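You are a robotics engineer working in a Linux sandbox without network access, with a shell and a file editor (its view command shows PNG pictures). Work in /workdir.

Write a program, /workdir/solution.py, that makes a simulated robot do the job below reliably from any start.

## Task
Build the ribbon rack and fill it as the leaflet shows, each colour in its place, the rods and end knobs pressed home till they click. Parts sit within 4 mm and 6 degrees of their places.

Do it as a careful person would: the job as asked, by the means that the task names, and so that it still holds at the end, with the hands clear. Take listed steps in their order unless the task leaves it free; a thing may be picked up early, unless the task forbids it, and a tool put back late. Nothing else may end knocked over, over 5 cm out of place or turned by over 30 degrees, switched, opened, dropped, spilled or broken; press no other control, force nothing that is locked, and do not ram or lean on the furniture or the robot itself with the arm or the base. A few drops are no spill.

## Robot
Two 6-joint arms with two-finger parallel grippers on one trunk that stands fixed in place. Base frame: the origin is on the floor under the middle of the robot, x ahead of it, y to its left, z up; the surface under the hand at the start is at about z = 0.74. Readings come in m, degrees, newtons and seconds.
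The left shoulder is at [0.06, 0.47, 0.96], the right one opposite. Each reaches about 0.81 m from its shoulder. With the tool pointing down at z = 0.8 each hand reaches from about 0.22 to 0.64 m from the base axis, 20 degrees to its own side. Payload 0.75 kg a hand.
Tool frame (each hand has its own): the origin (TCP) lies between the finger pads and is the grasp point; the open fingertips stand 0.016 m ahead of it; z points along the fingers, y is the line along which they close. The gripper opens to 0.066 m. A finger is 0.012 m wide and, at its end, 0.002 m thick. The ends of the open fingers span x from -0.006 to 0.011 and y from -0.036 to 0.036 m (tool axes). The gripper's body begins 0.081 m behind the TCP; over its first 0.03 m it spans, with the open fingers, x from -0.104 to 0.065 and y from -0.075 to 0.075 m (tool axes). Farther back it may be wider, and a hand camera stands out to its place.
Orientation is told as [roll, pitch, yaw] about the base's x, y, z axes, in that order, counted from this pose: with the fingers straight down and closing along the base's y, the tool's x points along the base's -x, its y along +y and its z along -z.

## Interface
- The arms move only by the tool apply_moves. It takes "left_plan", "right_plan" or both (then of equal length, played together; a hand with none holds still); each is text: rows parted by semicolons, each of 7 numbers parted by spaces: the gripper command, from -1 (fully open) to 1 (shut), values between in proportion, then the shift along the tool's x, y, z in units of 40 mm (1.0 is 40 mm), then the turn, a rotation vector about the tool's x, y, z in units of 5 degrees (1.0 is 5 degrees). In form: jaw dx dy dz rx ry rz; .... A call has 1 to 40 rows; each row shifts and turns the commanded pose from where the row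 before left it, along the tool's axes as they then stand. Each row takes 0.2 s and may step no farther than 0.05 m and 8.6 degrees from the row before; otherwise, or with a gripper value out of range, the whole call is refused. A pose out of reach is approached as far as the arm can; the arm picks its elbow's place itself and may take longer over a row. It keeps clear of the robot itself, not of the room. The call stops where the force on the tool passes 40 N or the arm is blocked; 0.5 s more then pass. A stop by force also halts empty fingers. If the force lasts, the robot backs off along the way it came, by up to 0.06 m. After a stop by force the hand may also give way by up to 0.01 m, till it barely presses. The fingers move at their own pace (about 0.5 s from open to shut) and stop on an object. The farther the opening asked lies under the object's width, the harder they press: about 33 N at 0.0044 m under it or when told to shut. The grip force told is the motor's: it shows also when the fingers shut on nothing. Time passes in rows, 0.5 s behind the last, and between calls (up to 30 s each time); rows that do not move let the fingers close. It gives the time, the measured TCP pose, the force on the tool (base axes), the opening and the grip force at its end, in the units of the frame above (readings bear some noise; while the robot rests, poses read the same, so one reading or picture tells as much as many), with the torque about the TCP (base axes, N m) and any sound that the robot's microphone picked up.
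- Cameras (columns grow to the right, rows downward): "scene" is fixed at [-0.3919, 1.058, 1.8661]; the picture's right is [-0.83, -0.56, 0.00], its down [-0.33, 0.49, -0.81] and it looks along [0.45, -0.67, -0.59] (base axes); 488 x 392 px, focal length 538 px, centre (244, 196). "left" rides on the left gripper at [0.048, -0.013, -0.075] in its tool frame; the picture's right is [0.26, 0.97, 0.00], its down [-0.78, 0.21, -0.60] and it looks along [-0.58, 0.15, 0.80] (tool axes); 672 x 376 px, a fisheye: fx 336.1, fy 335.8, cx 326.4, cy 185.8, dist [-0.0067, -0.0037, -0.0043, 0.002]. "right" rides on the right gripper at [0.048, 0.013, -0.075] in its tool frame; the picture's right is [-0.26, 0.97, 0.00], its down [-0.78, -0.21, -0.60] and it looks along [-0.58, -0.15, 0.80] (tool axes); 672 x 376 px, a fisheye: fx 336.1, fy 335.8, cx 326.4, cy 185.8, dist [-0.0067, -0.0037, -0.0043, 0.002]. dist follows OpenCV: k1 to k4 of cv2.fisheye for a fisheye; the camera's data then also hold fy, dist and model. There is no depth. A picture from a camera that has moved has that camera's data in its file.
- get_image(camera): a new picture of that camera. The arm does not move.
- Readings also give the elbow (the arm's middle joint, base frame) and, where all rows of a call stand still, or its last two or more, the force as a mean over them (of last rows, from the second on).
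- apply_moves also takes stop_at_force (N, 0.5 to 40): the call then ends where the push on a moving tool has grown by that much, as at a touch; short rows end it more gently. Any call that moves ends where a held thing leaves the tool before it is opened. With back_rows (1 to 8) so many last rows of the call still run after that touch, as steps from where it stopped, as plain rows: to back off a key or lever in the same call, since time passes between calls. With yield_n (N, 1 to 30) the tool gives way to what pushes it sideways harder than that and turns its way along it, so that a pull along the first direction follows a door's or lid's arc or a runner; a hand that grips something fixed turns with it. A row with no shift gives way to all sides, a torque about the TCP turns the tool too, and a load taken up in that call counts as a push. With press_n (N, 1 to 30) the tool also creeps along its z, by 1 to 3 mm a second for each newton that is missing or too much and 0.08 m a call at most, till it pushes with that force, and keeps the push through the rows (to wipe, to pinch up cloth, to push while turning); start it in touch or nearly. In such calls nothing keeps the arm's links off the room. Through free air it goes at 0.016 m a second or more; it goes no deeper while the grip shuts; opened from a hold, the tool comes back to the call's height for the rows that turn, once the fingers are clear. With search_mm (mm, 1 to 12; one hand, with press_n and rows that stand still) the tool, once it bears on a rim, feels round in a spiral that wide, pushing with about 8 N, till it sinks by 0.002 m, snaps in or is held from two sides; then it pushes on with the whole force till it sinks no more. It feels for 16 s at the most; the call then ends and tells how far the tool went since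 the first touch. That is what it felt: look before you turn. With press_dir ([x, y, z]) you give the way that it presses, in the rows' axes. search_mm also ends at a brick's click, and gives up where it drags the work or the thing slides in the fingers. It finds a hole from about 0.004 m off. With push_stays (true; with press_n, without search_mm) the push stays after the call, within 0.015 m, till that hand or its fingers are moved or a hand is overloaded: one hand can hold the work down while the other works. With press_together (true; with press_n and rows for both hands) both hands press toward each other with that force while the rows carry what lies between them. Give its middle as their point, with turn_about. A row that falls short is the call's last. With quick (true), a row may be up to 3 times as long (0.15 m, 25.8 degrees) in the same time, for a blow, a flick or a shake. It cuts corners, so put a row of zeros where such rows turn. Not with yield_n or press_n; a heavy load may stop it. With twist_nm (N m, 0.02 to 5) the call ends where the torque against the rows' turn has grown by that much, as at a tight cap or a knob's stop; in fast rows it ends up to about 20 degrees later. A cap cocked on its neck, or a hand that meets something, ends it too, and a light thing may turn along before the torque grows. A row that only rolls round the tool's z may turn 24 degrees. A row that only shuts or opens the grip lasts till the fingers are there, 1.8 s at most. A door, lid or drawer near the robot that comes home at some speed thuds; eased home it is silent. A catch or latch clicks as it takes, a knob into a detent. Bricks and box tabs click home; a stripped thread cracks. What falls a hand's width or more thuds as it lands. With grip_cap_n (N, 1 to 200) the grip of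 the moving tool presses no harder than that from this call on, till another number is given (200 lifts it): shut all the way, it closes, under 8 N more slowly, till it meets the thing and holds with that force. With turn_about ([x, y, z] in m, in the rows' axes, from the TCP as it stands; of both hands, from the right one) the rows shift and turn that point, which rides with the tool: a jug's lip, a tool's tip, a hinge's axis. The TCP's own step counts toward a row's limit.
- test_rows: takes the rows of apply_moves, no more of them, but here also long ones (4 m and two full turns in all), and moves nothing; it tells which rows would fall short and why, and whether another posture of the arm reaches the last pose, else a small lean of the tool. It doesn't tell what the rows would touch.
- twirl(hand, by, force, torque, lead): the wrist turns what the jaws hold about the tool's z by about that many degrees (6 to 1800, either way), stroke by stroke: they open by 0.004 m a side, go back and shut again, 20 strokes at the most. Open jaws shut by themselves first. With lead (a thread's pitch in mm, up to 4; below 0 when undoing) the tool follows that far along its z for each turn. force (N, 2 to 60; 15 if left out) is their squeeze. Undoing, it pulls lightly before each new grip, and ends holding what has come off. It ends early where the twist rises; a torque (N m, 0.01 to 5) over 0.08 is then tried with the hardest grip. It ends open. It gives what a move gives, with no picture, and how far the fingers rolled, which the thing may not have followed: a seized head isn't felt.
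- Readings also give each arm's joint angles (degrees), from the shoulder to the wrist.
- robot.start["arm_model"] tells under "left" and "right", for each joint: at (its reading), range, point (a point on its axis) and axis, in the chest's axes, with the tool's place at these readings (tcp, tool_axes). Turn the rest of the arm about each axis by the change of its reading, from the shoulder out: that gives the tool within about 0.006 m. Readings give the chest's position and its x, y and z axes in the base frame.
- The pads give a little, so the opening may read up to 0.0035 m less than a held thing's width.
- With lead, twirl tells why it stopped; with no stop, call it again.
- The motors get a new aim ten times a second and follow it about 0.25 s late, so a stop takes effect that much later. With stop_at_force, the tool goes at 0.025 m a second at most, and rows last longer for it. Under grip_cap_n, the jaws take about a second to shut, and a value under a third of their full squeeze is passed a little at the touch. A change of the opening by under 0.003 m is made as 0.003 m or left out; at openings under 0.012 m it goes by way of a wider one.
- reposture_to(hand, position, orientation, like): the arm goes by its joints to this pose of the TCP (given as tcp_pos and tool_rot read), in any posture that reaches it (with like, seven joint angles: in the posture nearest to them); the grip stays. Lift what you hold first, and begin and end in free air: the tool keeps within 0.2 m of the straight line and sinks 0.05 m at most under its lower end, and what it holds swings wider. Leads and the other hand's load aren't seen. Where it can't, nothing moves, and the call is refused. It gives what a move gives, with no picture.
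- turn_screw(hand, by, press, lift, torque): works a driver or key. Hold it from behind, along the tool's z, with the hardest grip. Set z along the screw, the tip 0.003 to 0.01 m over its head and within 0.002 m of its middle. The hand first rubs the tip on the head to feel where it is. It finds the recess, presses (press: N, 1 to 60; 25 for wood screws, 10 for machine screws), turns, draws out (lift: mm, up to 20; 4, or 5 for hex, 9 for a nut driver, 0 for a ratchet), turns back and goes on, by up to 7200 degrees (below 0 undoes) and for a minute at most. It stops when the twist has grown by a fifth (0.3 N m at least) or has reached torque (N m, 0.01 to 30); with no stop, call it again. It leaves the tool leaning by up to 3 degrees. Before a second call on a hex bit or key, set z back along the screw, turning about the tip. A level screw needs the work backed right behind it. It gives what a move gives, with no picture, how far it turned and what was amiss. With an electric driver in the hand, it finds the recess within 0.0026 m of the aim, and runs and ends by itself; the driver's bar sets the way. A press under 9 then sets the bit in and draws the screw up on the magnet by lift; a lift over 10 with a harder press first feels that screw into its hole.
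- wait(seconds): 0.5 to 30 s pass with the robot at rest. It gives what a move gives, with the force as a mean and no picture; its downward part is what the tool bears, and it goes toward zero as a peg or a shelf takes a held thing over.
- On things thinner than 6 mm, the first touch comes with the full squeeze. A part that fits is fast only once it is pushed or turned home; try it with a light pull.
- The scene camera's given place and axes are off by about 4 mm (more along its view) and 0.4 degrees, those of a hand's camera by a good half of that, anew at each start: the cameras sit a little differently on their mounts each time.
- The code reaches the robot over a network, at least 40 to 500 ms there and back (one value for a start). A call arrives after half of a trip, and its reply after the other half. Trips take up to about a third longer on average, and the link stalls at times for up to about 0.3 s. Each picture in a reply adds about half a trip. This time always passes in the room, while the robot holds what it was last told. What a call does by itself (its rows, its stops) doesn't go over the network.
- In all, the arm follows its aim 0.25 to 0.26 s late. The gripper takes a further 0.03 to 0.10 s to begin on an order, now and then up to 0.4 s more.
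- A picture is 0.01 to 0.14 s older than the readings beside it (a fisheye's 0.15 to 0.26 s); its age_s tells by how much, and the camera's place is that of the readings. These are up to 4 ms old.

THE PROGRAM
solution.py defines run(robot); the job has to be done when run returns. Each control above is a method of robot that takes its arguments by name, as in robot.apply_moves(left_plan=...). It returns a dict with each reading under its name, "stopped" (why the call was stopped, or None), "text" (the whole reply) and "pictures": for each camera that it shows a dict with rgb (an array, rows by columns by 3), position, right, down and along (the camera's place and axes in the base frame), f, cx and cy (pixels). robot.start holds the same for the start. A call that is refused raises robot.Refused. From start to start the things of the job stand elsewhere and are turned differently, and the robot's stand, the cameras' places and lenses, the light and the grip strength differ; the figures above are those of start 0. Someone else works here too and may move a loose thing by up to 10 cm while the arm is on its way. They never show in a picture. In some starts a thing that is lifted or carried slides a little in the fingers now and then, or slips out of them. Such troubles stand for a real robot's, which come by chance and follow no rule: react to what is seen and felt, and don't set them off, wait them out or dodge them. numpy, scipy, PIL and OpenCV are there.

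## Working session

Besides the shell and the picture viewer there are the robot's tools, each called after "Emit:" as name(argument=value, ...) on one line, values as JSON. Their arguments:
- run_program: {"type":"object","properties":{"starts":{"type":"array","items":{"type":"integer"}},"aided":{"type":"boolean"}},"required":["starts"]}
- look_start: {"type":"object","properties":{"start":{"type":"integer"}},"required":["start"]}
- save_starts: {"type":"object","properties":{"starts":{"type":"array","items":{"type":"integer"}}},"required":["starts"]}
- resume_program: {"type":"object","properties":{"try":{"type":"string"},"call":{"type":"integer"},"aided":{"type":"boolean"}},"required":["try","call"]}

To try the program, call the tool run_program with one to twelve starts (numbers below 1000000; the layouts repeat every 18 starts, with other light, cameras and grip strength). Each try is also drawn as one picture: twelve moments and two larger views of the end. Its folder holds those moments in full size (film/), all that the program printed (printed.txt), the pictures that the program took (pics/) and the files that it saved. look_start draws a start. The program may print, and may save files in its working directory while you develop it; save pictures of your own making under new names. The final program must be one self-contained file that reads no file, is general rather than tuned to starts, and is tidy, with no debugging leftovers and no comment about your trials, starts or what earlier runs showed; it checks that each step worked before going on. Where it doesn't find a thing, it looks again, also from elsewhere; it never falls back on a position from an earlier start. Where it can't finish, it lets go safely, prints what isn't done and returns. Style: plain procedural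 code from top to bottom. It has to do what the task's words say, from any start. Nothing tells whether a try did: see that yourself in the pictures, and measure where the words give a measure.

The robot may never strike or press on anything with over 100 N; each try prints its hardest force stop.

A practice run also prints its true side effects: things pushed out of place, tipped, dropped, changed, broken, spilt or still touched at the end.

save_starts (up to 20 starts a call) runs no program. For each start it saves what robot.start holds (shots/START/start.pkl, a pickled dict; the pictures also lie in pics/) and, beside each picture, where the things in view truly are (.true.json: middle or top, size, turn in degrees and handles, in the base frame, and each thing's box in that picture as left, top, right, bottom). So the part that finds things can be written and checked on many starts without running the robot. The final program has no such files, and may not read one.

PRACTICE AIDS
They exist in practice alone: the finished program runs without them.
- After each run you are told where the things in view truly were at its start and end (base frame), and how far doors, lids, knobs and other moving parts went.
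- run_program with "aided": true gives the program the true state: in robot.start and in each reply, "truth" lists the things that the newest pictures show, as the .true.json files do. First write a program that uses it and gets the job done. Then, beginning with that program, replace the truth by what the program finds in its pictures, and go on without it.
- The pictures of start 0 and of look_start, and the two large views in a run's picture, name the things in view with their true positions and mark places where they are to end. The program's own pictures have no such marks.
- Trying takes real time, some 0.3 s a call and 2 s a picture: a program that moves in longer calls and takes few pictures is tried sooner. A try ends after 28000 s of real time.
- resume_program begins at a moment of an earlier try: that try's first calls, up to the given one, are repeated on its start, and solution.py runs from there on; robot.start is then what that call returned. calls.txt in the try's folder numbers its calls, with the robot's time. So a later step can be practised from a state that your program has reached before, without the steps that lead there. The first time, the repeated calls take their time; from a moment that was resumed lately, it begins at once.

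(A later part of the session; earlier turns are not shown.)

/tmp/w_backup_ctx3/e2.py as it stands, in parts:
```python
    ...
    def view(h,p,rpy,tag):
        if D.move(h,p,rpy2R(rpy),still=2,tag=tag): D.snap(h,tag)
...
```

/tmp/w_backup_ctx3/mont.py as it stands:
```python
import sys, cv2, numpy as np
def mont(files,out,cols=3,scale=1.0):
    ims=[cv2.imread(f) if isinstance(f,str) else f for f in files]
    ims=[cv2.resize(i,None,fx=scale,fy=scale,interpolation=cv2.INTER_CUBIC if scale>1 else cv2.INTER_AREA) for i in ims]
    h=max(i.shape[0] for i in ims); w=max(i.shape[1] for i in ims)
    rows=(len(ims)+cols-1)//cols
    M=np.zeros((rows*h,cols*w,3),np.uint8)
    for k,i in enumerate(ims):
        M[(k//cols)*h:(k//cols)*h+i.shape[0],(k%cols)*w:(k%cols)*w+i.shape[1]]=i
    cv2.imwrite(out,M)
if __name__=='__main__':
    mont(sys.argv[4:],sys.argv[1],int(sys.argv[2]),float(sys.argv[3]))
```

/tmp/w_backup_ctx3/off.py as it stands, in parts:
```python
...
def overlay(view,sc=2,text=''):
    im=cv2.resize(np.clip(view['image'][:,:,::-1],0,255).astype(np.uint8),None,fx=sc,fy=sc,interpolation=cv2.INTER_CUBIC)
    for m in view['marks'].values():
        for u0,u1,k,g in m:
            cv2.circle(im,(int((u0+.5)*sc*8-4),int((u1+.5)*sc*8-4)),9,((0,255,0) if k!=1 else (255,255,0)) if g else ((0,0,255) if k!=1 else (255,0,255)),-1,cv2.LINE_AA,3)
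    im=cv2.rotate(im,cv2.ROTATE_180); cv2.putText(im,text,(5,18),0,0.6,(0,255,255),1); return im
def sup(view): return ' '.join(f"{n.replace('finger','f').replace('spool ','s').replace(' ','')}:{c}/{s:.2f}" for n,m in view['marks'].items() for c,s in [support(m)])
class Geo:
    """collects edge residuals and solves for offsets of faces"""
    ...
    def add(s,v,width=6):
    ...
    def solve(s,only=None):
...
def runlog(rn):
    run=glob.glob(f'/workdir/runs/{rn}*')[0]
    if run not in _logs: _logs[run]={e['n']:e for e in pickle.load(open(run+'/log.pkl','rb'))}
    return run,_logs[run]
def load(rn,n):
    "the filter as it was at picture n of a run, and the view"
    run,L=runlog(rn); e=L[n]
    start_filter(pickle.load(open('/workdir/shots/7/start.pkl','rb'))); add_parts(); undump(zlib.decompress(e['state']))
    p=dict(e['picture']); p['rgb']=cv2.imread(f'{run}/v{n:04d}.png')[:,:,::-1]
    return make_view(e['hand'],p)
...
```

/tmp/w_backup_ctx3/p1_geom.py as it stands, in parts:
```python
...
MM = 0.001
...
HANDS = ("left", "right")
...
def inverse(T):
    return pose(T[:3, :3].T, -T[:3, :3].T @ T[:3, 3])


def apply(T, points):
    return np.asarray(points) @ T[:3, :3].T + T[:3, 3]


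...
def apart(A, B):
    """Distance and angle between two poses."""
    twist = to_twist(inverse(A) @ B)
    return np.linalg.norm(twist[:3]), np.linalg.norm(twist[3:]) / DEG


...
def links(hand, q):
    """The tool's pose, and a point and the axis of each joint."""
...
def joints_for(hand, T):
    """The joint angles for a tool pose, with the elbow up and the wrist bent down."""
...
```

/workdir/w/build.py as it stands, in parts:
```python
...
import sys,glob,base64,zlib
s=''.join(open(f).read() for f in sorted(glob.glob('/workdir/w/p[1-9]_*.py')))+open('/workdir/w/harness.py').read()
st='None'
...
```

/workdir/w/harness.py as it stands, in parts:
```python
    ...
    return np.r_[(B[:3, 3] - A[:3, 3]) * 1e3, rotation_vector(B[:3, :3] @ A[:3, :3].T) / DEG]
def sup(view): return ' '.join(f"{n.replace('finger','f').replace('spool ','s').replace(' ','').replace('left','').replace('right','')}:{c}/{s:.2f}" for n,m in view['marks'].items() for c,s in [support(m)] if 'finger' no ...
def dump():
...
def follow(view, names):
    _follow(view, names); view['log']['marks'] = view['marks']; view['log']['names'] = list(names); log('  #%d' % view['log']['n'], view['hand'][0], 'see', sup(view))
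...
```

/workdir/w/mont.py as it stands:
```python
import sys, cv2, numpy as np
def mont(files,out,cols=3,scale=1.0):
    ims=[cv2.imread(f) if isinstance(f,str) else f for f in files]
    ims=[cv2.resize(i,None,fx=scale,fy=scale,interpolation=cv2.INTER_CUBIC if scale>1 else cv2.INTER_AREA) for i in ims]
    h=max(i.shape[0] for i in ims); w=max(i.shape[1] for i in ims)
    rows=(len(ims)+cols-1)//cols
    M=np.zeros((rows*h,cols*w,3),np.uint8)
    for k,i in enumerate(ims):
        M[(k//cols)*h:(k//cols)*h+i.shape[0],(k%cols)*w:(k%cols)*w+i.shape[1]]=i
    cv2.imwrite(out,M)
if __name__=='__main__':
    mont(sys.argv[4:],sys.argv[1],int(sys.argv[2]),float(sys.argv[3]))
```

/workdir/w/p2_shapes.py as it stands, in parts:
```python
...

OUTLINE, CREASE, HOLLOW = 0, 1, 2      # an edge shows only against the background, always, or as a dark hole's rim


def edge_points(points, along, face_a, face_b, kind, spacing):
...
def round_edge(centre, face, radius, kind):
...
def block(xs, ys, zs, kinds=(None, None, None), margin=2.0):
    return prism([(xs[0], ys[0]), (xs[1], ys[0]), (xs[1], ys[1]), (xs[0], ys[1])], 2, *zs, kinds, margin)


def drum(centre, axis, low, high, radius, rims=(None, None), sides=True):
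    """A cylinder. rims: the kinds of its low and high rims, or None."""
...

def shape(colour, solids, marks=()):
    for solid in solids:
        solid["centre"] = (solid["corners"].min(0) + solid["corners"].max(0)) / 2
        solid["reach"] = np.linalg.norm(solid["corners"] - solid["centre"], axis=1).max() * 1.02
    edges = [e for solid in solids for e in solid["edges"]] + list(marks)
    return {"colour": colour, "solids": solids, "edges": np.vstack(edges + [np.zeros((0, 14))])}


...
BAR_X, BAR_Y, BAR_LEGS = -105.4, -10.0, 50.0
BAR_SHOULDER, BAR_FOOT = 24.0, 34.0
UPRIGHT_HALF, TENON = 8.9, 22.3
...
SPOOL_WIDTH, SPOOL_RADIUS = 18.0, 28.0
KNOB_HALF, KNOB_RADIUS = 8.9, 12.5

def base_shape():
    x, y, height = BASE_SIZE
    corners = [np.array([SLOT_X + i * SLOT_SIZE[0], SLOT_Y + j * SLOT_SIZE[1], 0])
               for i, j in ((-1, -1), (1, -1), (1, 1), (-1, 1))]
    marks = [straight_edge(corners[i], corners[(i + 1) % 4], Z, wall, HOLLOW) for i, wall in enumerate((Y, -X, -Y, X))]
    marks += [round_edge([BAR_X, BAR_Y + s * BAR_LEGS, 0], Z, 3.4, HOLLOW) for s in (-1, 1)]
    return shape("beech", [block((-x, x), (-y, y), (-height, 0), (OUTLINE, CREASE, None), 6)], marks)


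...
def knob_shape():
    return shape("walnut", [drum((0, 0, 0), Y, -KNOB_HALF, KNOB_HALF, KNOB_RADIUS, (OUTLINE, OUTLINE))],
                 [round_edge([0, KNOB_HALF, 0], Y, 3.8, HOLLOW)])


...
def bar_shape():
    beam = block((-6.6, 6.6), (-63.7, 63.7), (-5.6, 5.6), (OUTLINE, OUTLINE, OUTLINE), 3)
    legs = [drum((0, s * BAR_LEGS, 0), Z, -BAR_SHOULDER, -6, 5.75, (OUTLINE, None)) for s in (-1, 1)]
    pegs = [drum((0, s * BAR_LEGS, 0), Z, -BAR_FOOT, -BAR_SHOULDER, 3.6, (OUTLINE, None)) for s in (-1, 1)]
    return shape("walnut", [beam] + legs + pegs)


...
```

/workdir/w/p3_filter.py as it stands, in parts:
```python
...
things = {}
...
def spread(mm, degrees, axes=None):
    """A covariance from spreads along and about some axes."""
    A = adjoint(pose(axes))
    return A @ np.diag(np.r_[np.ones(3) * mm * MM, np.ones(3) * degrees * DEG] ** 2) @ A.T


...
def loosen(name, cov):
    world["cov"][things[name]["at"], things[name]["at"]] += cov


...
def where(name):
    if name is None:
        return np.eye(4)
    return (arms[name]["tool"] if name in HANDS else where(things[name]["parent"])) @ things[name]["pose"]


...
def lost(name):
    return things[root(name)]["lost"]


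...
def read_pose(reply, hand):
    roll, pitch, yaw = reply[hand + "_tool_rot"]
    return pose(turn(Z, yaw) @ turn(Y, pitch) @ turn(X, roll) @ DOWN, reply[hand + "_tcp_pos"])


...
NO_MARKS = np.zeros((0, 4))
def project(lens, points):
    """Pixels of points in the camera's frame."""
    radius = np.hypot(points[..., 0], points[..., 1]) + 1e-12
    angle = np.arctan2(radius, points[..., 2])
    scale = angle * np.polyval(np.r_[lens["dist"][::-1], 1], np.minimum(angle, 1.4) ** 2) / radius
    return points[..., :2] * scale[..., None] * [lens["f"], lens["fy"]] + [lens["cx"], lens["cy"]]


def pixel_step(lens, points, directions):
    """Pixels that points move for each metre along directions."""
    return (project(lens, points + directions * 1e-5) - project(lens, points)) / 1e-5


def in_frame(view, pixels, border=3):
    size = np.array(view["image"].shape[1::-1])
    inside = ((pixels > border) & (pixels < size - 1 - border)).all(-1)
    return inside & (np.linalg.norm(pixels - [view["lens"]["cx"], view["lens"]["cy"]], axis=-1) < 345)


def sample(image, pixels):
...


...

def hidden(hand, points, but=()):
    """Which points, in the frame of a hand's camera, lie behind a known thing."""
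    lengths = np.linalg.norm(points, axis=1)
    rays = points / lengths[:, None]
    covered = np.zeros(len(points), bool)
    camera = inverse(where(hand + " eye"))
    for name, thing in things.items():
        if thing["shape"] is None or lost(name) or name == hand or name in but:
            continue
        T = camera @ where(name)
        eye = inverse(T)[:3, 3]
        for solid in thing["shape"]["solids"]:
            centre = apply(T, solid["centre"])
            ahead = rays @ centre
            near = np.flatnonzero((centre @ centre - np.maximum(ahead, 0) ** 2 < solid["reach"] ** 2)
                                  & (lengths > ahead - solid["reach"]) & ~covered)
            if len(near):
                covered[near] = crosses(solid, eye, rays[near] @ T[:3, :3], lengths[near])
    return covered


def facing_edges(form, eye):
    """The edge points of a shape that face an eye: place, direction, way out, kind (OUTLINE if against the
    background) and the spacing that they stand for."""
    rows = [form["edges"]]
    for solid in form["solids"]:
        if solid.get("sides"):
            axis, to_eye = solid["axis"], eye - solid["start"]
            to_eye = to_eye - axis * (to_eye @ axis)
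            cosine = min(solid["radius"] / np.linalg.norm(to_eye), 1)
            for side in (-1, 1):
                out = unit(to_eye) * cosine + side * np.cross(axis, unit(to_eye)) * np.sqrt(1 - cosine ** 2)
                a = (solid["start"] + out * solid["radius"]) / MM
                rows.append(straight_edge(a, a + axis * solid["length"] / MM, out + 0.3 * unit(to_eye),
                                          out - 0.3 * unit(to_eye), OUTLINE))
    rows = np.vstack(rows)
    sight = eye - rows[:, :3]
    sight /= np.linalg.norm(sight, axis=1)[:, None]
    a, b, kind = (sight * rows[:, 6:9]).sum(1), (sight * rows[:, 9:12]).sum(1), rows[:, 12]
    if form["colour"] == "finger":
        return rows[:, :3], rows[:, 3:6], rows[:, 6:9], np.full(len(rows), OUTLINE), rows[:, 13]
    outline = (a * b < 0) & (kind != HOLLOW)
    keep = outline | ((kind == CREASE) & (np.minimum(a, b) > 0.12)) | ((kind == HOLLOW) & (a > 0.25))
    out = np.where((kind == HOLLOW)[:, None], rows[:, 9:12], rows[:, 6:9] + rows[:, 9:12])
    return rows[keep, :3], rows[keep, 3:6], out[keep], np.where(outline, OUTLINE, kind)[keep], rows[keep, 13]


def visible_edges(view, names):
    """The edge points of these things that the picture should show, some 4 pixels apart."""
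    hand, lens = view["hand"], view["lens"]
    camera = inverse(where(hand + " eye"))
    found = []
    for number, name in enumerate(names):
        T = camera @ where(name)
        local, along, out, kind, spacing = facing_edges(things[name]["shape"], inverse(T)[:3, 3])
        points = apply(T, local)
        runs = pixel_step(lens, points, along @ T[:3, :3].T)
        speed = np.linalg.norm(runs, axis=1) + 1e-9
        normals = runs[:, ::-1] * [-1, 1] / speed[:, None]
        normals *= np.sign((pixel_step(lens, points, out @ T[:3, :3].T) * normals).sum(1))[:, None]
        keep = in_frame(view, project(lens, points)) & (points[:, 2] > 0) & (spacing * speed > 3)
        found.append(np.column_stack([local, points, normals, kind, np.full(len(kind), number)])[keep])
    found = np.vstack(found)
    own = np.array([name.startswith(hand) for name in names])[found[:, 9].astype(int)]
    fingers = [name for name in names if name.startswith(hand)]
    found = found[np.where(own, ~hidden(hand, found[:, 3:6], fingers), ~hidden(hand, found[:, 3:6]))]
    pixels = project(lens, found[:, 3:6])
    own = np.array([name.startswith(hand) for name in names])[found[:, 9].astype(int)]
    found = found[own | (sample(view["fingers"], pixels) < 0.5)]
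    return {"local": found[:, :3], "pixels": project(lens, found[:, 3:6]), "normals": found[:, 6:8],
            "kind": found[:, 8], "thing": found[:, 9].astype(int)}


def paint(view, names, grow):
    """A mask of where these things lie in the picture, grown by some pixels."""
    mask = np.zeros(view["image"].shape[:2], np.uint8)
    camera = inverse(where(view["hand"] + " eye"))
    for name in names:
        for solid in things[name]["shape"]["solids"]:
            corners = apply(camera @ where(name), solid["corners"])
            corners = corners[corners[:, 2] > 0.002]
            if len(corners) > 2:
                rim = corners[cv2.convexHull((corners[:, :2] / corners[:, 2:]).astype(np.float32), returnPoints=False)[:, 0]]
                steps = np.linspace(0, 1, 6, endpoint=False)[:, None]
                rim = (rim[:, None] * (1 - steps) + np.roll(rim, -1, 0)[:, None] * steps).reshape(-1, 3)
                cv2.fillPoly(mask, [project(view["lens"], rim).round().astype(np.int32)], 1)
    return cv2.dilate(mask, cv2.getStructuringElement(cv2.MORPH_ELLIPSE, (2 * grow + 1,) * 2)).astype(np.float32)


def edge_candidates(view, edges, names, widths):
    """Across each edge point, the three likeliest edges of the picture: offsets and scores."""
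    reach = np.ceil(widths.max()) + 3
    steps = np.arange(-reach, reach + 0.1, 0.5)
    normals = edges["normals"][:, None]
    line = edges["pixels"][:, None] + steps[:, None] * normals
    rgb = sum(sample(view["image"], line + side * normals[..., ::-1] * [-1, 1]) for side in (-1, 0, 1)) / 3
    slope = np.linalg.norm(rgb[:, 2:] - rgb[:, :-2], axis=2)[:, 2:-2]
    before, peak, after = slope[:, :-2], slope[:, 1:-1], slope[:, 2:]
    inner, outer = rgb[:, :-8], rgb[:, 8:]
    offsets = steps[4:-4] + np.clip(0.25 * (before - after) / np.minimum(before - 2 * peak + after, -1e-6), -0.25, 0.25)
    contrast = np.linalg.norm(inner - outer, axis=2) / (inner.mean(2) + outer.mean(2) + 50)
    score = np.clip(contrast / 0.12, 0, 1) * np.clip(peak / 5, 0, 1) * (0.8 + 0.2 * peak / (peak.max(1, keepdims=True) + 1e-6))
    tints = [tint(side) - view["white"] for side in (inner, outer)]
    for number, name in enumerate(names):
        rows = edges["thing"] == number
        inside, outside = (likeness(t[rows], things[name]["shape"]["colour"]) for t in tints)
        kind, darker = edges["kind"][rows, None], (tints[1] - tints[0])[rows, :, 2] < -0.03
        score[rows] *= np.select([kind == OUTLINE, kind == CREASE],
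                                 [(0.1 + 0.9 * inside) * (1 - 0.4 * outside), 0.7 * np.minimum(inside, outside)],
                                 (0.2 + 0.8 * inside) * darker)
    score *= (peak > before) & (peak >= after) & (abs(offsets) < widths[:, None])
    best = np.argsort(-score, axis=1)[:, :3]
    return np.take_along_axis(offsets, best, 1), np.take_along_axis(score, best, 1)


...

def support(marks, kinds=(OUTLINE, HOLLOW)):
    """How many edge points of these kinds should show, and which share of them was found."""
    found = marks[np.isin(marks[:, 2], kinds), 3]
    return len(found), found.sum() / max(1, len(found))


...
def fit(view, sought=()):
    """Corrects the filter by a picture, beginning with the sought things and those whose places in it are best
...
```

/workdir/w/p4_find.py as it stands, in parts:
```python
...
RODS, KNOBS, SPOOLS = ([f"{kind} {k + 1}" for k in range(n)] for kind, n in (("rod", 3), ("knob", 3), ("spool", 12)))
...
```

View /workdir/w/a.png

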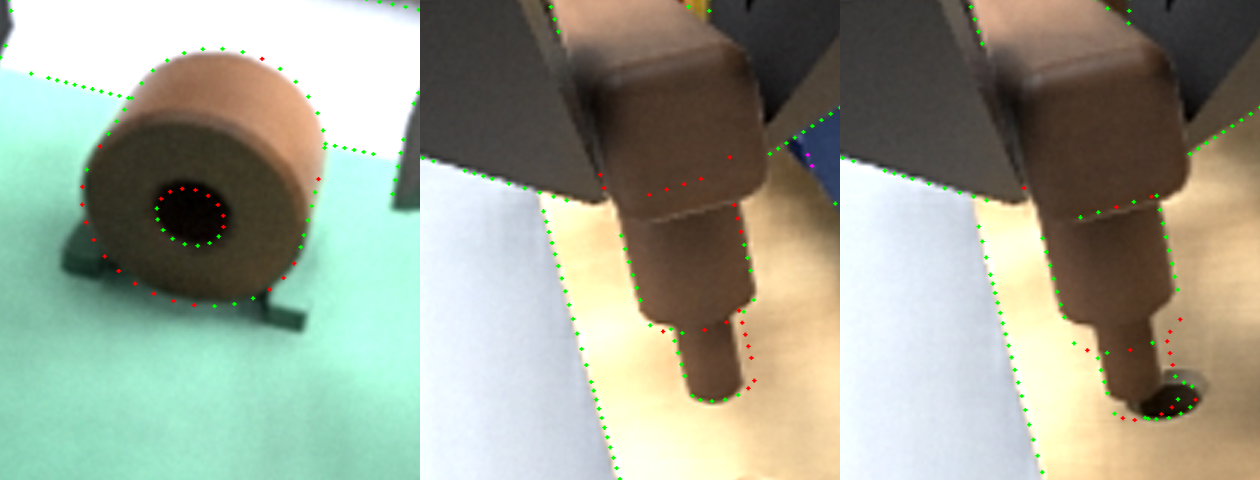

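```bash
cd /workdir/w; cat > t10.py <<'E'
from off import *
run,L=runlog('019')
g=Geo()
for n,e in L.items():
    if e['name']=='get_image' and 'marks' in e and (n>476):
        if not any(k in e['marks'] and len(e['marks'][k])>25 for k in ['bar']+KNOBS): continue
        if n>634 and n<697 and n%4: continue
        v=load('019',n); follow(v,e.get('names',[])); g.add(v)
g.solve(['bar','knob','base'])
E
time python3 t10.py
```

```text
bar: [0. 0. 1.] -24.0 +0.68 | [0. 0. 1.] -34.0 +1.26 | [0. 0. 1.] -5.6 -0.35 | [0. 0. 1.] 5.6 +0.12 | [0. 1. 0.] -63.7 -0.03 | [0. 1. 0.] 63.7 +0.26 | [1. 0. 0.] -6.6 +0.10 | [1. 0. 0.] 6.6 -0.15 | r 3.6 -0.06 | r 5.7 -0.02 | 
base: [0. 0. 1.] -28.0 +2.42 | [0. 0. 1.] 0.0 +0.04 | [0. 1. 0.] -110.0 +0.02 | [0. 1. 0.] 110.0 +0.19 | [0. 1. 0.] 65.6 -0.24 | [0. 1. 0.] 83.8 +0.78 | [1. 0. 0.] -120.0 -0.15 | [1. 0. 0.] 120.0 +0.13 | hole-105,-60 x +0.07 | hole-105,-60 y -0.51 | hole-105,40 x -0.26 | hole-105,40 y +0.13 | r 3.4 -0.19 | 
knob: [0. 1. 0.] -8.9 +0.74 | [0. 1. 0.] 8.9 -0.60 | r 12.5 +0.12 | r 3.8 +0.25 | 
real	0m22.450s
user	0m21.579s
sys	0m0.329s
```

```bash
cd /workdir/w; python3 - <<'E'
import re
def sub(f,a,b,n=1):
    s=open(f).read(); assert s.count(a)>=1,(f,a); open(f,'w').write(s.replace(a,b) if n==0 else s.replace(a,b,n))
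sub('p2_shapes.py','''OUTLINE, CREASE, HOLLOW = 0, 1, 2      # an edge shows only against the background, always, or as a dark hole's rim
''','''OUTLINE, CREASE, HOLLOW = 0, 1, 2      # an edge shows only against the background, always, or as a dark hole's rim
FAINT = 3                              # an outline in front of something of the same colour
''')
sub('p2_shapes.py','def shape(colour, solids, marks=()):','def shape(colour, solids, marks=(), rounding=0):')
sub('p2_shapes.py','''"edges": np.vstack(edges + [np.zeros((0, 14))])}''','''"edges": np.vstack(edges + [np.zeros((0, 14))]), "rounding": rounding * MM}''')
sub('p3_filter.py','''def hidden(hand, points, but=()):
    """Which points, in the frame of a hand's camera, lie behind a known thing."""''','''def hidden(hand, points, names):
    """Which points, in the frame of a hand's camera, lie behind one of these things."""''')
sub('p3_filter.py','''    for name, thing in things.items():
        if thing["shape"] is None or lost(name) or name == hand or name in but:
            continue
        T = camera @ where(name)
        eye = inverse(T)[:3, 3]
        for solid in thing["shape"]["solids"]:''','''    for name in names if len(points) else ():
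        T = camera @ where(name)
        eye = inverse(T)[:3, 3]
        for solid in things[name]["shape"]["solids"]:''')
sub('p3_filter.py','''    out = np.where((kind == HOLLOW)[:, None], rows[:, 9:12], rows[:, 6:9] + rows[:, 9:12])
    return rows[keep, :3], rows[keep, 3:6], out[keep], np.where(outline, OUTLINE, kind)[keep], rows[keep, 13]
''','''    corner = (rows[:, 6:9] + rows[:, 9:12]) / (1 + (rows[:, 6:9] * rows[:, 9:12]).sum(1))[:, None]
    out = np.where(outline[:, None], rows[:, 6:9] * abs(b)[:, None] + rows[:, 9:12] * abs(a)[:, None], corner)
    out /= np.linalg.norm(out, axis=1)[:, None]
    points = rows[:, :3] + (out - corner) * form["rounding"] * (kind != HOLLOW)[:, None]
    out = np.where((kind == HOLLOW)[:, None], rows[:, 9:12], out)
    return points[keep], rows[keep, 3:6], out[keep], np.where(outline, OUTLINE, kind)[keep], rows[keep, 13]
''')
s=open('p3_filter.py').read()
a=s.index('def visible_edges'); b=s.index('def paint')
s=s[:a]+'''def visible_edges(view, names):
    """The edge points of these things that the picture should show, some 4 pixels apart."""
    hand, lens = view["hand"], view["lens"]
    camera = inverse(where(hand + " eye"))
    found = []
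    for number, name in enumerate(names):
        T = camera @ where(name)
        local, along, out, kind, spacing = facing_edges(things[name]["shape"], inverse(T)[:3, 3])
        points, out = apply(T, local), out @ T[:3, :3].T
        pixels, runs = project(lens, points), pixel_step(lens, points, along @ T[:3, :3].T)
        speed = np.linalg.norm(runs, axis=1) + 1e-9
        normals = runs[:, ::-1] * [-1, 1] / speed[:, None]
        normals *= np.sign((pixel_step(lens, points, out) * normals).sum(1))[:, None]
        keep = in_frame(view, pixels) & (points[:, 2] > 0) & (spacing * speed > 3)
        keep &= name.startswith(hand) | (sample(view["fingers"], pixels) < 0.5)
        beyond = (points + out * 0.008 * np.linalg.norm(points, axis=1)[:, None]) * 3
        found.append(np.column_stack([local, points, beyond, pixels, normals, kind, np.full(len(kind), number)])[keep])
    found = np.vstack(found)
    solid = [name for name, thing in things.items() if thing["shape"] and not lost(name) and name != hand]
    fingers = [name for name in solid if name.startswith(hand)]
    colours = np.array([things[name]["shape"]["colour"] for name in names])[found[:, 14].astype(int)]
    for colour in ("walnut", "beech"):
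        rows = np.flatnonzero((colours == colour) & (found[:, 13] == OUTLINE))
        alike = [name for name in solid if things[name]["shape"]["colour"] == colour]
        found[rows[hidden(hand, found[rows, 6:9], alike)], 13] = FAINT
    covered = hidden(hand, found[:, 3:6], set(solid) - set(fingers))
    found = found[~covered & ~(hidden(hand, found[:, 3:6], fingers) & (colours != "finger"))]
    return {"local": found[:, :3], "pixels": found[:, 9:11], "normals": found[:, 11:13], "kind": found[:, 13],
            "thing": found[:, 14].astype(int)}


'''+s[b:]
open('p3_filter.py','w').write(s)
sub('p3_filter.py','np.select([kind == OUTLINE, kind == CREASE],','np.select([(kind == OUTLINE) | (kind == FAINT), kind == CREASE],')
sub('p3_filter.py','''def support(marks, kinds=(OUTLINE, HOLLOW)):
    """How many edge points of these kinds should show, and which share of them was found."""
    found = marks[np.isin(marks[:, 2], kinds), 3]
    return len(found), found.sum() / max(1, len(found))
''','''def support(marks, kinds=(OUTLINE, HOLLOW, FAINT)):
    """How many edge points of these kinds should show, and which share of them was found."""
    marks = marks[np.isin(marks[:, 2], kinds)]
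    count = np.where((marks[:, 2] == FAINT) & (marks[:, 3] == 0), 0.35, 1).sum()
    return count, marks[:, 3].sum() / max(1, count)
''')
sub('p4_find.py','kinds=(OUTLINE, HOLLOW)):','kinds=(OUTLINE, HOLLOW, FAINT)):')
sub('harness.py',':{c}/{s:.2f}',':{c:.0f}/{s:.2f}'); sub('off.py',':{c}/{s:.2f}',':{c:.0f}/{s:.2f}')
E
cat > ed.py <<'E'
def sub(f,a,b,n=1):
    s=open(f).read(); assert s.count(a)>=1,(f,a); assert n==0 or s.count(a)==1,('many',f,a); open(f,'w').write(s.replace(a,b))
def between(f,a,b,new):
    s=open(f).read(); i=s.index(a); j=s.index(b,i) if b else len(s); open(f,'w').write(s[:i]+new+s[j:])
E
cat > t11.py <<'E'
from off import *
import off
run,L=runlog('019')
def bar(w,l,h,r,sh=24,ft=34,pr=3.6):
    beam = block((-w, w), (-l, l), (-h, h), (OUTLINE, OUTLINE, OUTLINE), 3)
    legs = [drum((0, s * BAR_LEGS, 0), Z, -sh, -6, 5.75, (OUTLINE, None)) for s in (-1, 1)]
    pegs = [drum((0, s * BAR_LEGS, 0), Z, -ft, -sh, pr, (OUTLINE, None)) for s in (-1, 1)]
    return shape("walnut", [beam] + legs + pegs,rounding=r)
def knob(R,h,r,hole):
    return shape("walnut", [drum((0, 0, 0), Y, -h, h, R, (OUTLINE, OUTLINE))],[round_edge([0, h, 0], Y, hole, HOLLOW)],r)
def test(kind,f,calls):
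    out=[]
    for n in calls:
        v=load('019',n); names=[k for k in things if k.startswith(kind)]
        for k in names: things[k]['shape']=f
        nm=[k for k in names if k in L[n]['marks']]
        for k in nm: loosen(k,spread(1,1))
        fit(v,L[n]['names']+nm); m=np.vstack([v['marks'].get(k,NO_MARKS) for k in nm]); out.append(support(m)[1])
    return np.mean(out),np.array(out)
kn=[n for n,e in L.items() if e['name']=='get_image' and 'marks' in e and max([len(e['marks'].get(k,[])) for k in KNOBS])>45][::2]
br=[569,577,616,618,630,632,633,636,645,702,705,707,708,712]
print(kn)
for p in [(12.5,8.9,0,3.8),(12.5,9,1,4),(12.5,9,1.5,4),(12.7,9,1.5,4.1),(12.7,9,2,4.1)]: print(p,*test('knob',knob(*p),kn))
for p in [(6.6,63.7,5.6,0),(7,64,6,1),(7,64,6,1.5),(7,64,6,2),(7,64,6,1.5,23.5,33.5,3.5)]: print(p,*test('bar',bar(*p),br))
E
time python3 t11.py
```

```text
[478, 521, 567, 581]
(12.5, 8.9, 0, 3.8) 0.8290823074659339 [0.87 0.87 0.89 0.69]
(12.5, 9, 1, 4) 0.8895449845685451 [0.88 0.89 0.89 0.89]
(12.5, 9, 1.5, 4) 0.9710763394973921 [0.94 0.95 1.   1.  ]
(12.7, 9, 1.5, 4.1) 0.9235980576441102 [0.94 0.95 0.9  0.9 ]
(12.7, 9, 2, 4.1) 0.9868131868131869 [0.96 0.99 1.   1.  ]
(6.6, 63.7, 5.6, 0) 0.8448642958056297 [0.88 0.98 0.99 0.96 0.94 0.88 0.61 0.64 0.75 0.73 0.68 0.93 0.87 0.98]
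(7, 64, 6, 1) 0.8429561530240657 [0.87 0.98 0.99 0.95 0.95 0.89 0.58 0.68 0.73 0.72 0.71 0.95 0.82 0.99]
(7, 64, 6, 1.5) 0.8698632879325013 [0.87 0.96 1.   0.9  0.97 0.88 0.78 0.78 0.77 0.77 0.69 0.96 0.87 0.98]
(7, 64, 6, 2) 0.8679922791023647 [0.8  0.96 0.95 0.93 0.98 0.86 0.79 0.75 0.85 0.77 0.77 1.   0.81 0.93]
(7, 64, 6, 1.5, 23.5, 33.5, 3.5) 0.8706130141526526 [0.87 0.96 1.   0.86 0.99 0.9  0.8  0.77 0.81 0.78 0.7  0.96 0.81 0.98]
real	0m22.021s
user	0m21.421s
sys	0m0.199s
```

```bash
cd /workdir/w; cat > t12.py <<'E'
from off import *
exec(open('t11.py').read().split('def test')[0].split("run,L")[0]); run,L=runlog('019')
exec('def bar'+open('t11.py').read().split('def bar')[1].split('def test')[0])
ims=[]
for n in (633,705,708):
    v=load('019',n); things['bar']['shape']=bar(7,64,6,1.8); loosen('bar',spread(1,1)); fit(v,L[n]['names']); v['image']*=1.5
    ims.append(np.ascontiguousarray(overlay(v,3)[500:1128,750:1200])); print(sup(v))
mont(ims,'a.png',3,1)
E
python3 t12.py
```

```text
rightf-1:66/0.92 rightf1:59/1.00 base:67/0.99 bar:26/0.77 upright:32/1.00 knob1:27/0.89 s6:9/0.78 s8:40/0.97 s11:12/1.00
rightf-1:67/0.85 rightf1:60/1.00 base:57/0.96 bar:27/0.74 upright:28/1.00 knob1:9/1.00 s2:17/1.00 s6:15/0.40 s8:32/1.00 s11:24/0.92
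rightf-1:67/0.96 rightf1:60/0.98 base:59/0.97 bar:16/0.81 upright:32/1.00 s2:26/0.81 s6:17/0.59 s8:11/0.91 s9:19/1.00 s11:30/0.87
```

View /workdir/w/a.png

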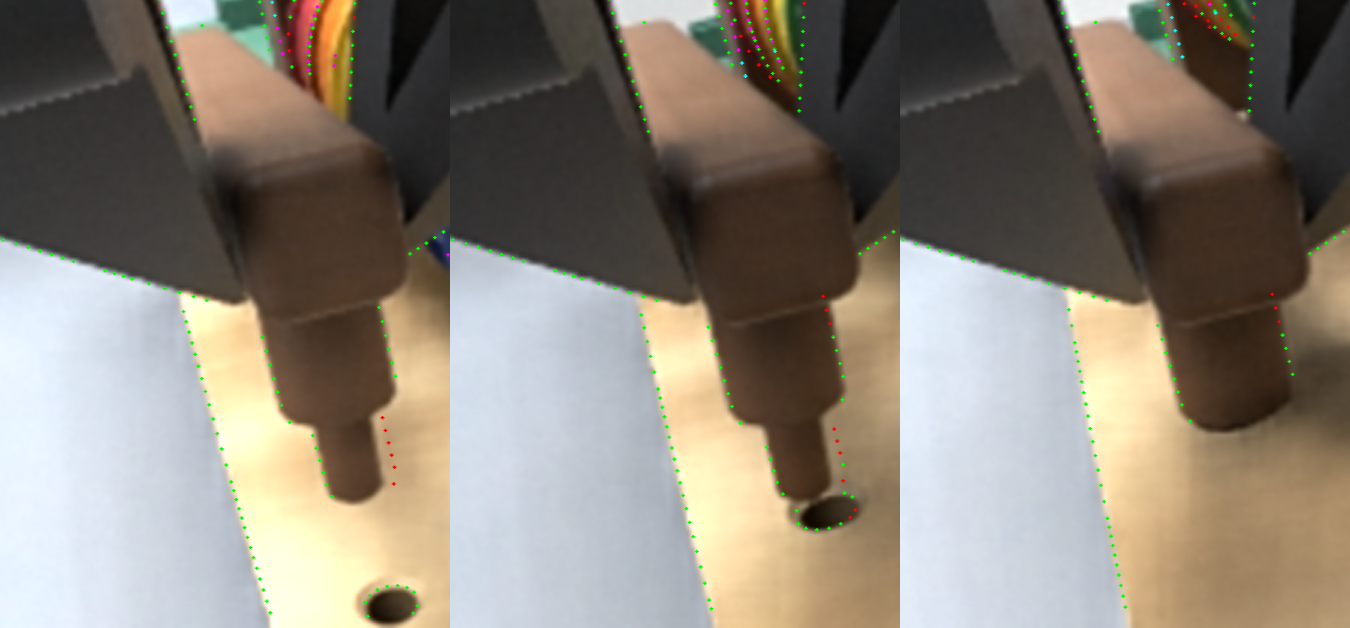

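```bash
cd /workdir/w; python3 - <<'E'
from ed import *
sub('p3_filter.py','''        beyond = (points + out * 0.008 * np.linalg.norm(points, axis=1)[:, None]) * 3
        found.append(np.column_stack([local, points, beyond,''','''        corners = points + out * 0.42 * things[name]["shape"]["rounding"]
        beyond = (corners + out * 0.008 * np.linalg.norm(points, axis=1)[:, None]) * 3
        found.append(np.column_stack([local, corners, beyond,''')
s=open('t11.py').read()
s=s[:s.index('for p in [(12.5,8.9')]+'''for p in [(12.5,8.9,0,3.8),(12.5,9,1,4),(12.5,9,1.5,4),(12.7,9,1.5,4.1),(12.7,9,2,4.1),(12.5,9,2,4.1)]: print(p,*test('knob',knob(*p),kn))
for p in [(6.6,63.7,5.6,0,24,34,3),(7,64,6,1,24,34,3),(7,64,6,1.5,24,34,3),(7,64,6,2,24,34,3),(7,64,6,1.5,23.5,33.5,3),(7,64,6,1.5,24,33,3)]: print(p,*test('bar',bar(*p),br))
'''
s=s.replace("[::2]","")
open('t11.py','w').write(s)
E
time python3 t11.py
```

```text
[478, 480, 521, 523, 567, 569, 581, 583]
(12.5, 8.9, 0, 3.8) 0.7607350554005996 [0.87 0.74 0.87 0.72 0.89 0.64 0.69 0.67]
(12.5, 9, 1, 4) 0.8379179857432317 [0.88 0.83 0.91 0.79 0.89 0.72 0.89 0.79]
(12.5, 9, 1.5, 4) 0.839397333763888 [0.85 0.79 0.86 0.76 0.93 0.76 0.93 0.84]
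(12.7, 9, 1.5, 4.1) 0.8413440057116566 [0.88 0.83 0.9  0.82 0.84 0.79 0.84 0.83]
(12.7, 9, 2, 4.1) 0.8358296531137834 [0.82 0.8  0.89 0.79 0.84 0.83 0.88 0.84]
(12.5, 9, 2, 4.1) 0.7860028069925475 [0.79 0.78 0.75 0.73 0.89 0.71 0.89 0.74]
(6.6, 63.7, 5.6, 0, 24, 34, 3) 0.8661662406772042 [0.88 0.98 0.99 0.96 0.94 0.87 0.75 0.73 0.79 0.73 0.72 0.93 0.87 0.98]
(7, 64, 6, 1, 24, 34, 3) 0.8614213725304051 [0.87 0.96 0.99 0.95 0.97 0.88 0.7  0.76 0.79 0.73 0.73 0.93 0.82 0.99]
(7, 64, 6, 1.5, 24, 34, 3) 0.8720565532008757 [0.88 0.96 1.   0.94 0.97 0.9  0.78 0.78 0.73 0.77 0.78 0.93 0.81 0.99]
(7, 64, 6, 2, 24, 34, 3) 0.8886948651198521 [0.86 0.96 0.98 0.94 0.96 0.91 0.85 0.76 0.82 0.8  0.82 0.95 0.83 0.99]
(7, 64, 6, 1.5, 23.5, 33.5, 3) 0.8843908992255572 [0.86 0.96 0.98 0.95 0.99 0.87 0.82 0.75 0.8  0.77 0.83 0.97 0.83 0.99]
(7, 64, 6, 1.5, 24, 33, 3) 0.9046481965050174 [0.88 0.95 1.   0.94 0.99 0.88 0.89 0.84 0.88 0.89 0.8  0.93 0.81 0.99]
real	0m27.440s
user	0m26.634s
sys	0m0.266s
```

```bash
cd /workdir/w; python3 - <<'E'
from ed import *
sub('p2_shapes.py','BAR_SHOULDER, BAR_FOOT = 24.0, 34.0','BAR_SHOULDER, BAR_FOOT = 24.0, 33.0')
sub('p2_shapes.py','KNOB_HALF, KNOB_RADIUS = 8.9, 12.5','KNOB_HALF, KNOB_RADIUS = 9.0, 12.6')
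sub('p2_shapes.py','[round_edge([0, KNOB_HALF, 0], Y, 3.8, HOLLOW)])','[round_edge([0, KNOB_HALF, 0], Y, 4.05, HOLLOW)], 1.3)')
sub('p2_shapes.py','block((-6.6, 6.6), (-63.7, 63.7), (-5.6, 5.6),','block((-7, 7), (-64, 64), (-6, 6),')
sub('p2_shapes.py','-BAR_SHOULDER, 3.6, (OUTLINE','-BAR_SHOULDER, 3.0, (OUTLINE')
sub('p2_shapes.py','[beam] + legs + pegs)','[beam] + legs + pegs, rounding=1.7)')
sub('p2_shapes.py','Z, 3.4, HOLLOW','Z, 3.25, HOLLOW')
E
cat > t13.py <<'E'
from off import *
import json
for s in (7,0,2):
  for t in json.load(open(f'/workdir/shots/{s}/pics/000_scene.true.json')) if False else []: print(t)
print(os.listdir('/workdir/shots/7'), os.listdir('/workdir/shots/7/pics'))
def segs(hand,T):
    _,p,_=links(hand,joints_for(hand,T)); k=np.linspace(0,1,15)[:,None]
    return [p[2]+(p[3]-p[2])*k, p[3]+(T[:3,3]-T[:3,2]*0.08-p[3])*k]
rows=[]
for rn in ('013','015','016','018','019'):
    run,L=runlog(rn)
    for n,e in L.items():
        if 'reply' in e:
            a,b=[segs(h,read_pose(e['reply'],h)) for h in HANDS]
            d=[np.linalg.norm(x[:,None]-y,axis=2).min() for x in a for y in b]
            rows.append((min(d),rn,n,np.round(d,3),e['reply']['stopped']))
rows.sort(key=lambda r:r[0])
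for r in rows[:8]: print(r)
print([r for r in rows if r[4]])
print(runlog('019')[1][622]['reply']['text'])
E
python3 t13.py; grep -h -A3 '"guide bar"' ../shots/7/pics/*scene*.true.json | head; python3 lay.py | head -22
```

```text
['start.pkl', 'pics'] ['000_scene.png', '000_left.json', '000_left.png', '000_scene.json', '000_scene.true.json', '000_right.true.json', '000_right.png', '000_left.true.json', '000_right.json']
(np.float64(0.13957939243194542), '019', 595, array([0.33, 0.25, 0.24, 0.14]), None)
(np.float64(0.1398753572675254), '019', 593, array([0.33, 0.25, 0.24, 0.14]), None)
(np.float64(0.1415830108538226), '019', 594, array([0.33, 0.25, 0.25, 0.14]), None)
(np.float64(0.1460346218374331), '019', 622, array([0.26, 0.26, 0.15, 0.15]), 'stopped in row 15 (left hand): the arm was blocked (arm near the other arm); the commanded pose is now the measured one')
(np.float64(0.14637205541251852), '019', 492, array([0.34, 0.26, 0.25, 0.15]), None)
(np.float64(0.1466205568152885), '019', 535, array([0.34, 0.26, 0.25, 0.15]), None)
(np.float64(0.1468028459649687), '019', 490, array([0.34, 0.26, 0.25, 0.15]), None)
(np.float64(0.1469806302659045), '019', 491, array([0.34, 0.26, 0.25, 0.15]), None)
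[(np.float64(0.1460346218374331), '019', 622, array([0.26, 0.26, 0.15, 0.15]), 'stopped in row 15 (left hand): the arm was blocked (arm near the other arm); the commanded pose is now the measured one')]
clock: 947.6
left_tcp_pos: [0.3503, 0.0067, 1.0592]
left_tool_rot: [-7.3, -34.8, -65.5]
left_wrist_force: [-4.2, 5.5, -2.1]
left_wrist_torque: [0.15, 0.09, -0.03]
left_finger_gap: 0.0659
left_grip_force: 0.1
left_joint angles: [52.7, 16.0, 0.0, 75.9, 17.4, 56.6, -20.6]
left_elbow: [0.1449, 0.3589, 1.232]
right_tcp_pos: [0.3218, 0.1563, 0.8306]
right_tool_rot: [-0.9, -40.3, 85.8]
right_wrist_force: [1.6, 4.6, 0.0]
right_wrist_torque: [-0.14, 0.04, 0.1]
right_finger_gap: 0.0129
right_grip_force: 32.7
right_joint angles: [63.4, 53.6, 0.0, 57.4, 25.1, 33.2, -38.9]
right_elbow: [0.184, -0.2233, 1.09]
left joints allow a turn about the tool's z of: [150.0, -190.0]
chest position: [0.0001, -0.0, 0.9602]
chest axes: [[1.0, 0.0, 0.0], [0.0, 1.0, 0.0], [0.0, 0.0, 1.0]]
stops so far: 1
stopped in row 15 (left hand): the arm was blocked (arm near the other arm); the commanded pose is now the measured one
{"time_s": 0.0, "things": [{"name": "rack base", "centre": [0.439, -0.089, 0.754], "size": [0.22, 0.24, 0.028], "yaw": -92.0, "tilt": 0, "foot_top_z": [0.74, 0.768], "box": [194, 134, 298, 241]}, {"name": "rack upright", "centre": [0.447, 0.315, 0.828], "size": [0.2, 0.164, 0.018], "yaw": -3.0, "tilt": 90, "foot_top_z": [0.746, 0.91], "box": [51, 150, 84, 241]}, {"name": "ribbon spool", "centre": [0.437, -0.386, 0.774], "size": [0.056, 0.056, 0.018], "yaw": -1.0, "tilt": 90, "foot_top_z": [0.746, 0.802], "box": [356, 151, 371, 175]}, {"name": "ribbon spool", "centre": [0.534, -0.444, 0.774], "size": [0.056, 0.056, 0.018], "yaw": -1.0, "tilt": 90, "foot_top_z": [0.746, 0.802], "box":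 [368, 112, 382, 135]}, {"name": "ribbon spool", "centre": [0.339, -0.384, 0.774], "size": [0.056, 0.056, 0.018], "yaw": -1.0, "tilt": 90, "foot_top_z": [0.746, 0.802], "box": [366, 188, 381, 213]}, {"name": "ribbon spool", "centre": [0.536, -0.332, 0.774], "size": [0.056, 0.056, 0.018], "yaw": -1.0, "tilt": 90, "foot_top_z": [0.746, 0.802], "box": [326, 119, 339, 142]}, {"name": "ribbon spool", "centre": [0.435, -0.498, 0.774], "size": [0.056, 0.056, 0.018], "yaw": -1.0, "tilt": 90, "foot_top_z": [0.746, 0.802], "box": [399, 144, 416, 168]}, {"name": "ribbon spool", "centre": [0.338, -0.44, 0.774], "size": [0.056, 0.056, 0.018], "yaw": -1.0, "tilt": 90, "foot_top_z": [0.746, 0.802], "box": [388, 185, 405, 209]}, {"name": "ribbon spool", "centre": [0.535, -0.388, 0.774], "size": [0.056, 0.056, 0.018], "yaw": -1.0, "tilt": 90, "foot_top_z": [0.746, 0.802], "box": [347, 116, 361, 139]}, {"name": "ribbon spool", "centre": [0.337, -0.496, 0.774], "size": [0.056, 0.056, 0.018], "yaw": -1.0, "tilt": 90, "foot_top_z": [0.746, 0.802], "box": [410, 181, 428, 205]}, {"name": "ribbon spool", "centre": [0.438, -0.33, 0.774], "size": [0.056, 0.056, 0.018], "yaw": -1.0, "tilt": 90, "foot_top_z": [0.746, 0.802], "box": [334, 155, 348, 178]}, {"name": "ribbon spool", "centre": [0.533, -0.5, 0.774], "size": [0.056, 0.056, 0.018], "yaw": -1.0, "tilt": 90, "foot_top_z": [0.746, 0.802], "box": [390, 110, 405, 127]}, {"name": "ribbon spool", "centre": [0.34, -0.328, 0.774], "size": [0.056, 0.056, 0.018], "yaw": -1.0, "tilt": 90, "foot_top_z": [0.746, 0.802], "box": [343, 192, 358, 216]}, {"name": "ribbon spool", "centre": [0.436, -0.442, 0.774], "size": [0.056, 0.056, 0.018], "yaw": -1.0, "tilt": 90, "foot_top_z": [0.746, 0.802], "box": [378, 148, 394, 171]}, {"name": "guide bar", "centre":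 [0.329, 0.202, 0.768], "size": [0.128, 0.014, 0.04], "yaw": -93.0, "tilt": 0, "foot_top_z": [0.748, 0.788], "box": [102, 243, 159, 257]}, {"name": "long rod", "centre": [0.56, 0.195, 0.762], "size": [0.022, 0.022, 0.124], "yaw": -3.0, "tilt": 90, "foot_top_z": [0.75, 0.774], "box": [99, 156, 145, 168]}]}
0 base [0.453, -0.111] yaw -13.0 slotL/R 0.66 0.60 up [0.458, 0.303] -3.0 tray [ 0.444 -0.392] 12 -3.0 bar ([0.335, 0.163, 0.766], -132.0, 0)
1 base [0.507, -0.037] yaw -10.0 slotL/R 0.64 0.69 up [0.481, 0.385] -4.0 tray [ 0.478 -0.32 ] 12 -7.0 bar ([0.362, 0.272, 0.768], -94.0, 0)
2 base [0.438, -0.009] yaw -170.0 slotL/R 0.67 0.54 up [0.466, 0.37] 0.0 tray [ 0.445 -0.337] 12 8.0 bar ([0.314, 0.312, 0.753], 86.0, 108)
3 base [0.427, -0.083] yaw 66.0 slotL/R 0.59 0.53 up [0.451, 0.335] -1.0 tray [ 0.44  -0.403] 12 4.0 bar ([0.331, 0.253, 0.766], -55.0, 0)
4 base [0.475, -0.083] yaw -1.0 slotL/R 0.64 0.63 up [0.516, 0.37] 0.0 tray [ 0.484 -0.351] 12 -8.0 bar ([0.355, 0.213, 0.763], -75.0, 4)
5 base [0.389, -0.001] yaw -79.0 slotL/R 0.62 0.62 up [0.416, 0.42] 0.0 tray [ 0.419 -0.314] 12 3.0 bar ([0.261, 0.222, 0.763], 72.0, 3)
6 base [0.434, -0.023] yaw -13.0 slotL/R 0.59 0.66 up [0.448, 0.394] 3.0 tray [ 0.458 -0.312] 12 -2.0 bar ([0.316, 0.391, 0.763], -79.0, 3)
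7 base [0.439, -0.089] yaw -2.0 slotL/R 0.63 0.60 up [0.447, 0.315] -3.0 tray [ 0.437 -0.414] 12 -1.0 bar ([0.329, 0.202, 0.768], -93.0, 0)
8 base [0.461, -0.036] yaw 17.0 slotL/R 0.58 0.64 up [0.457, 0.393] -12.0 tray [ 0.452 -0.352] 12 5.0 bar ([0.303, 0.325, 0.763], 54.0, 109)
9 base [0.471, -0.061] yaw 2.0 slotL/R 0.62 0.64 up [0.467, 0.356] -2.0 tray [ 0.457 -0.34 ] 12 5.0 bar ([0.332, 0.169, 0.76], 118.0, 0)
10 base [0.477, -0.037] yaw 24.0 slotL/R 0.59 0.65 up [0.51, 0.387] 0.0 tray [ 0.483 -0.364] 12 -3.0 bar ([0.382, 0.332, 0.766], -95.0, 0)
11 base [0.464, -0.067] yaw -8.0 slotL/R 0.63 0.64 up [0.456, 0.379] 1.0 tray [ 0.474 -0.335] 12 0.0 bar ([0.329, 0.199, 0.763], -39.0, 4)
12 base [0.463, -0.024] yaw -172.0 slotL/R 0.70 0.54 up [0.417, 0.391] 1.0 tray [ 0.424 -0.318] 12 -1.0 bar ([0.308, 0.268, 0.768], -89.0, 0)
13 base [0.49, 0.012] yaw 24.0 slotL/R 0.56 0.69 up [0.52, 0.423] -3.0 tray [ 0.488 -0.301] 12 -2.0 bar ([0.403, 0.308, 0.768], -93.0, 0)
14 base [0.49, 0.028] yaw 6.0 slotL/R 0.57 0.72 up [0.453, 0.46] 4.0 tray [ 0.428 -0.258] 12 -2.0 bar ([0.341, 0.269, 0.764], 58.0, 5)
15 base [0.428, -0.127] yaw 1.0 slotL/R 0.65 0.57 up [0.434, 0.275] 11.0 tray [ 0.449 -0.43 ] 12 -8.0 bar ([0.33, 0.059, 0.76], 141.0, 0)
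16 base [0.402, -0.153] yaw -174.0 slotL/R 0.78 0.41 up [0.405, 0.249] 3.0 tray [ 0.402 -0.456] 12 4.0 bar ([0.3, 0.123, 0.768], -87.0, 0)
17 base [0.392, -0.192] yaw -86.0 slotL/R 0.79 0.49 up [0.402, 0.241] -3.0 tray [ 0.4   -0.504] 12 -4.0 bar ([0.283, 0.128, 0.768], -93.0, 0)
```

```bash
cd /workdir/w; python3 - <<'E'
s=open('t11.py').read()
s=s[:s.index('for p in [(12.5,8.9')]+'''for p in [(24,33),(22,33),(22,32),(22,31),(23,32),(23,33),(22,34)]: print(p,*test('bar',bar(7,64,6,1.7,*p,3),br))
'''
open('t11.py','w').write(s)
E
python3 t11.py
```

```text
[478, 480, 521, 523, 567, 569, 581, 583]
(24, 33) 0.9039776861095145 [0.84 0.96 1.   0.95 0.96 0.91 0.89 0.83 0.87 0.89 0.82 0.93 0.81 0.99]
(22, 33) 0.9545217562928124 [0.91 0.96 1.   0.93 1.   0.91 0.99 0.96 0.95 0.98 0.94 0.93 0.91 0.99]
(22, 32) 0.934170991597126 [0.91 0.96 1.   0.93 1.   0.94 0.92 0.83 0.88 0.94 0.94 0.93 0.91 0.99]
(22, 31) 0.9128278863883699 [0.91 0.96 1.   0.93 1.   0.91 0.88 0.85 0.81 0.85 0.86 0.93 0.91 0.99]
(23, 32) 0.9161993490487716 [0.84 0.95 0.99 0.95 0.96 0.9  0.89 0.81 0.88 0.89 0.88 0.97 0.93 0.99]
(23, 33) 0.9062878241832896 [0.84 0.95 0.99 0.95 0.96 0.91 0.82 0.82 0.86 0.85 0.86 0.97 0.9  0.99]
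(22, 34) 0.9194416193034547 [0.91 0.97 1.   0.93 0.98 0.91 0.85 0.84 0.86 0.87 0.92 0.93 0.91 0.99]
```

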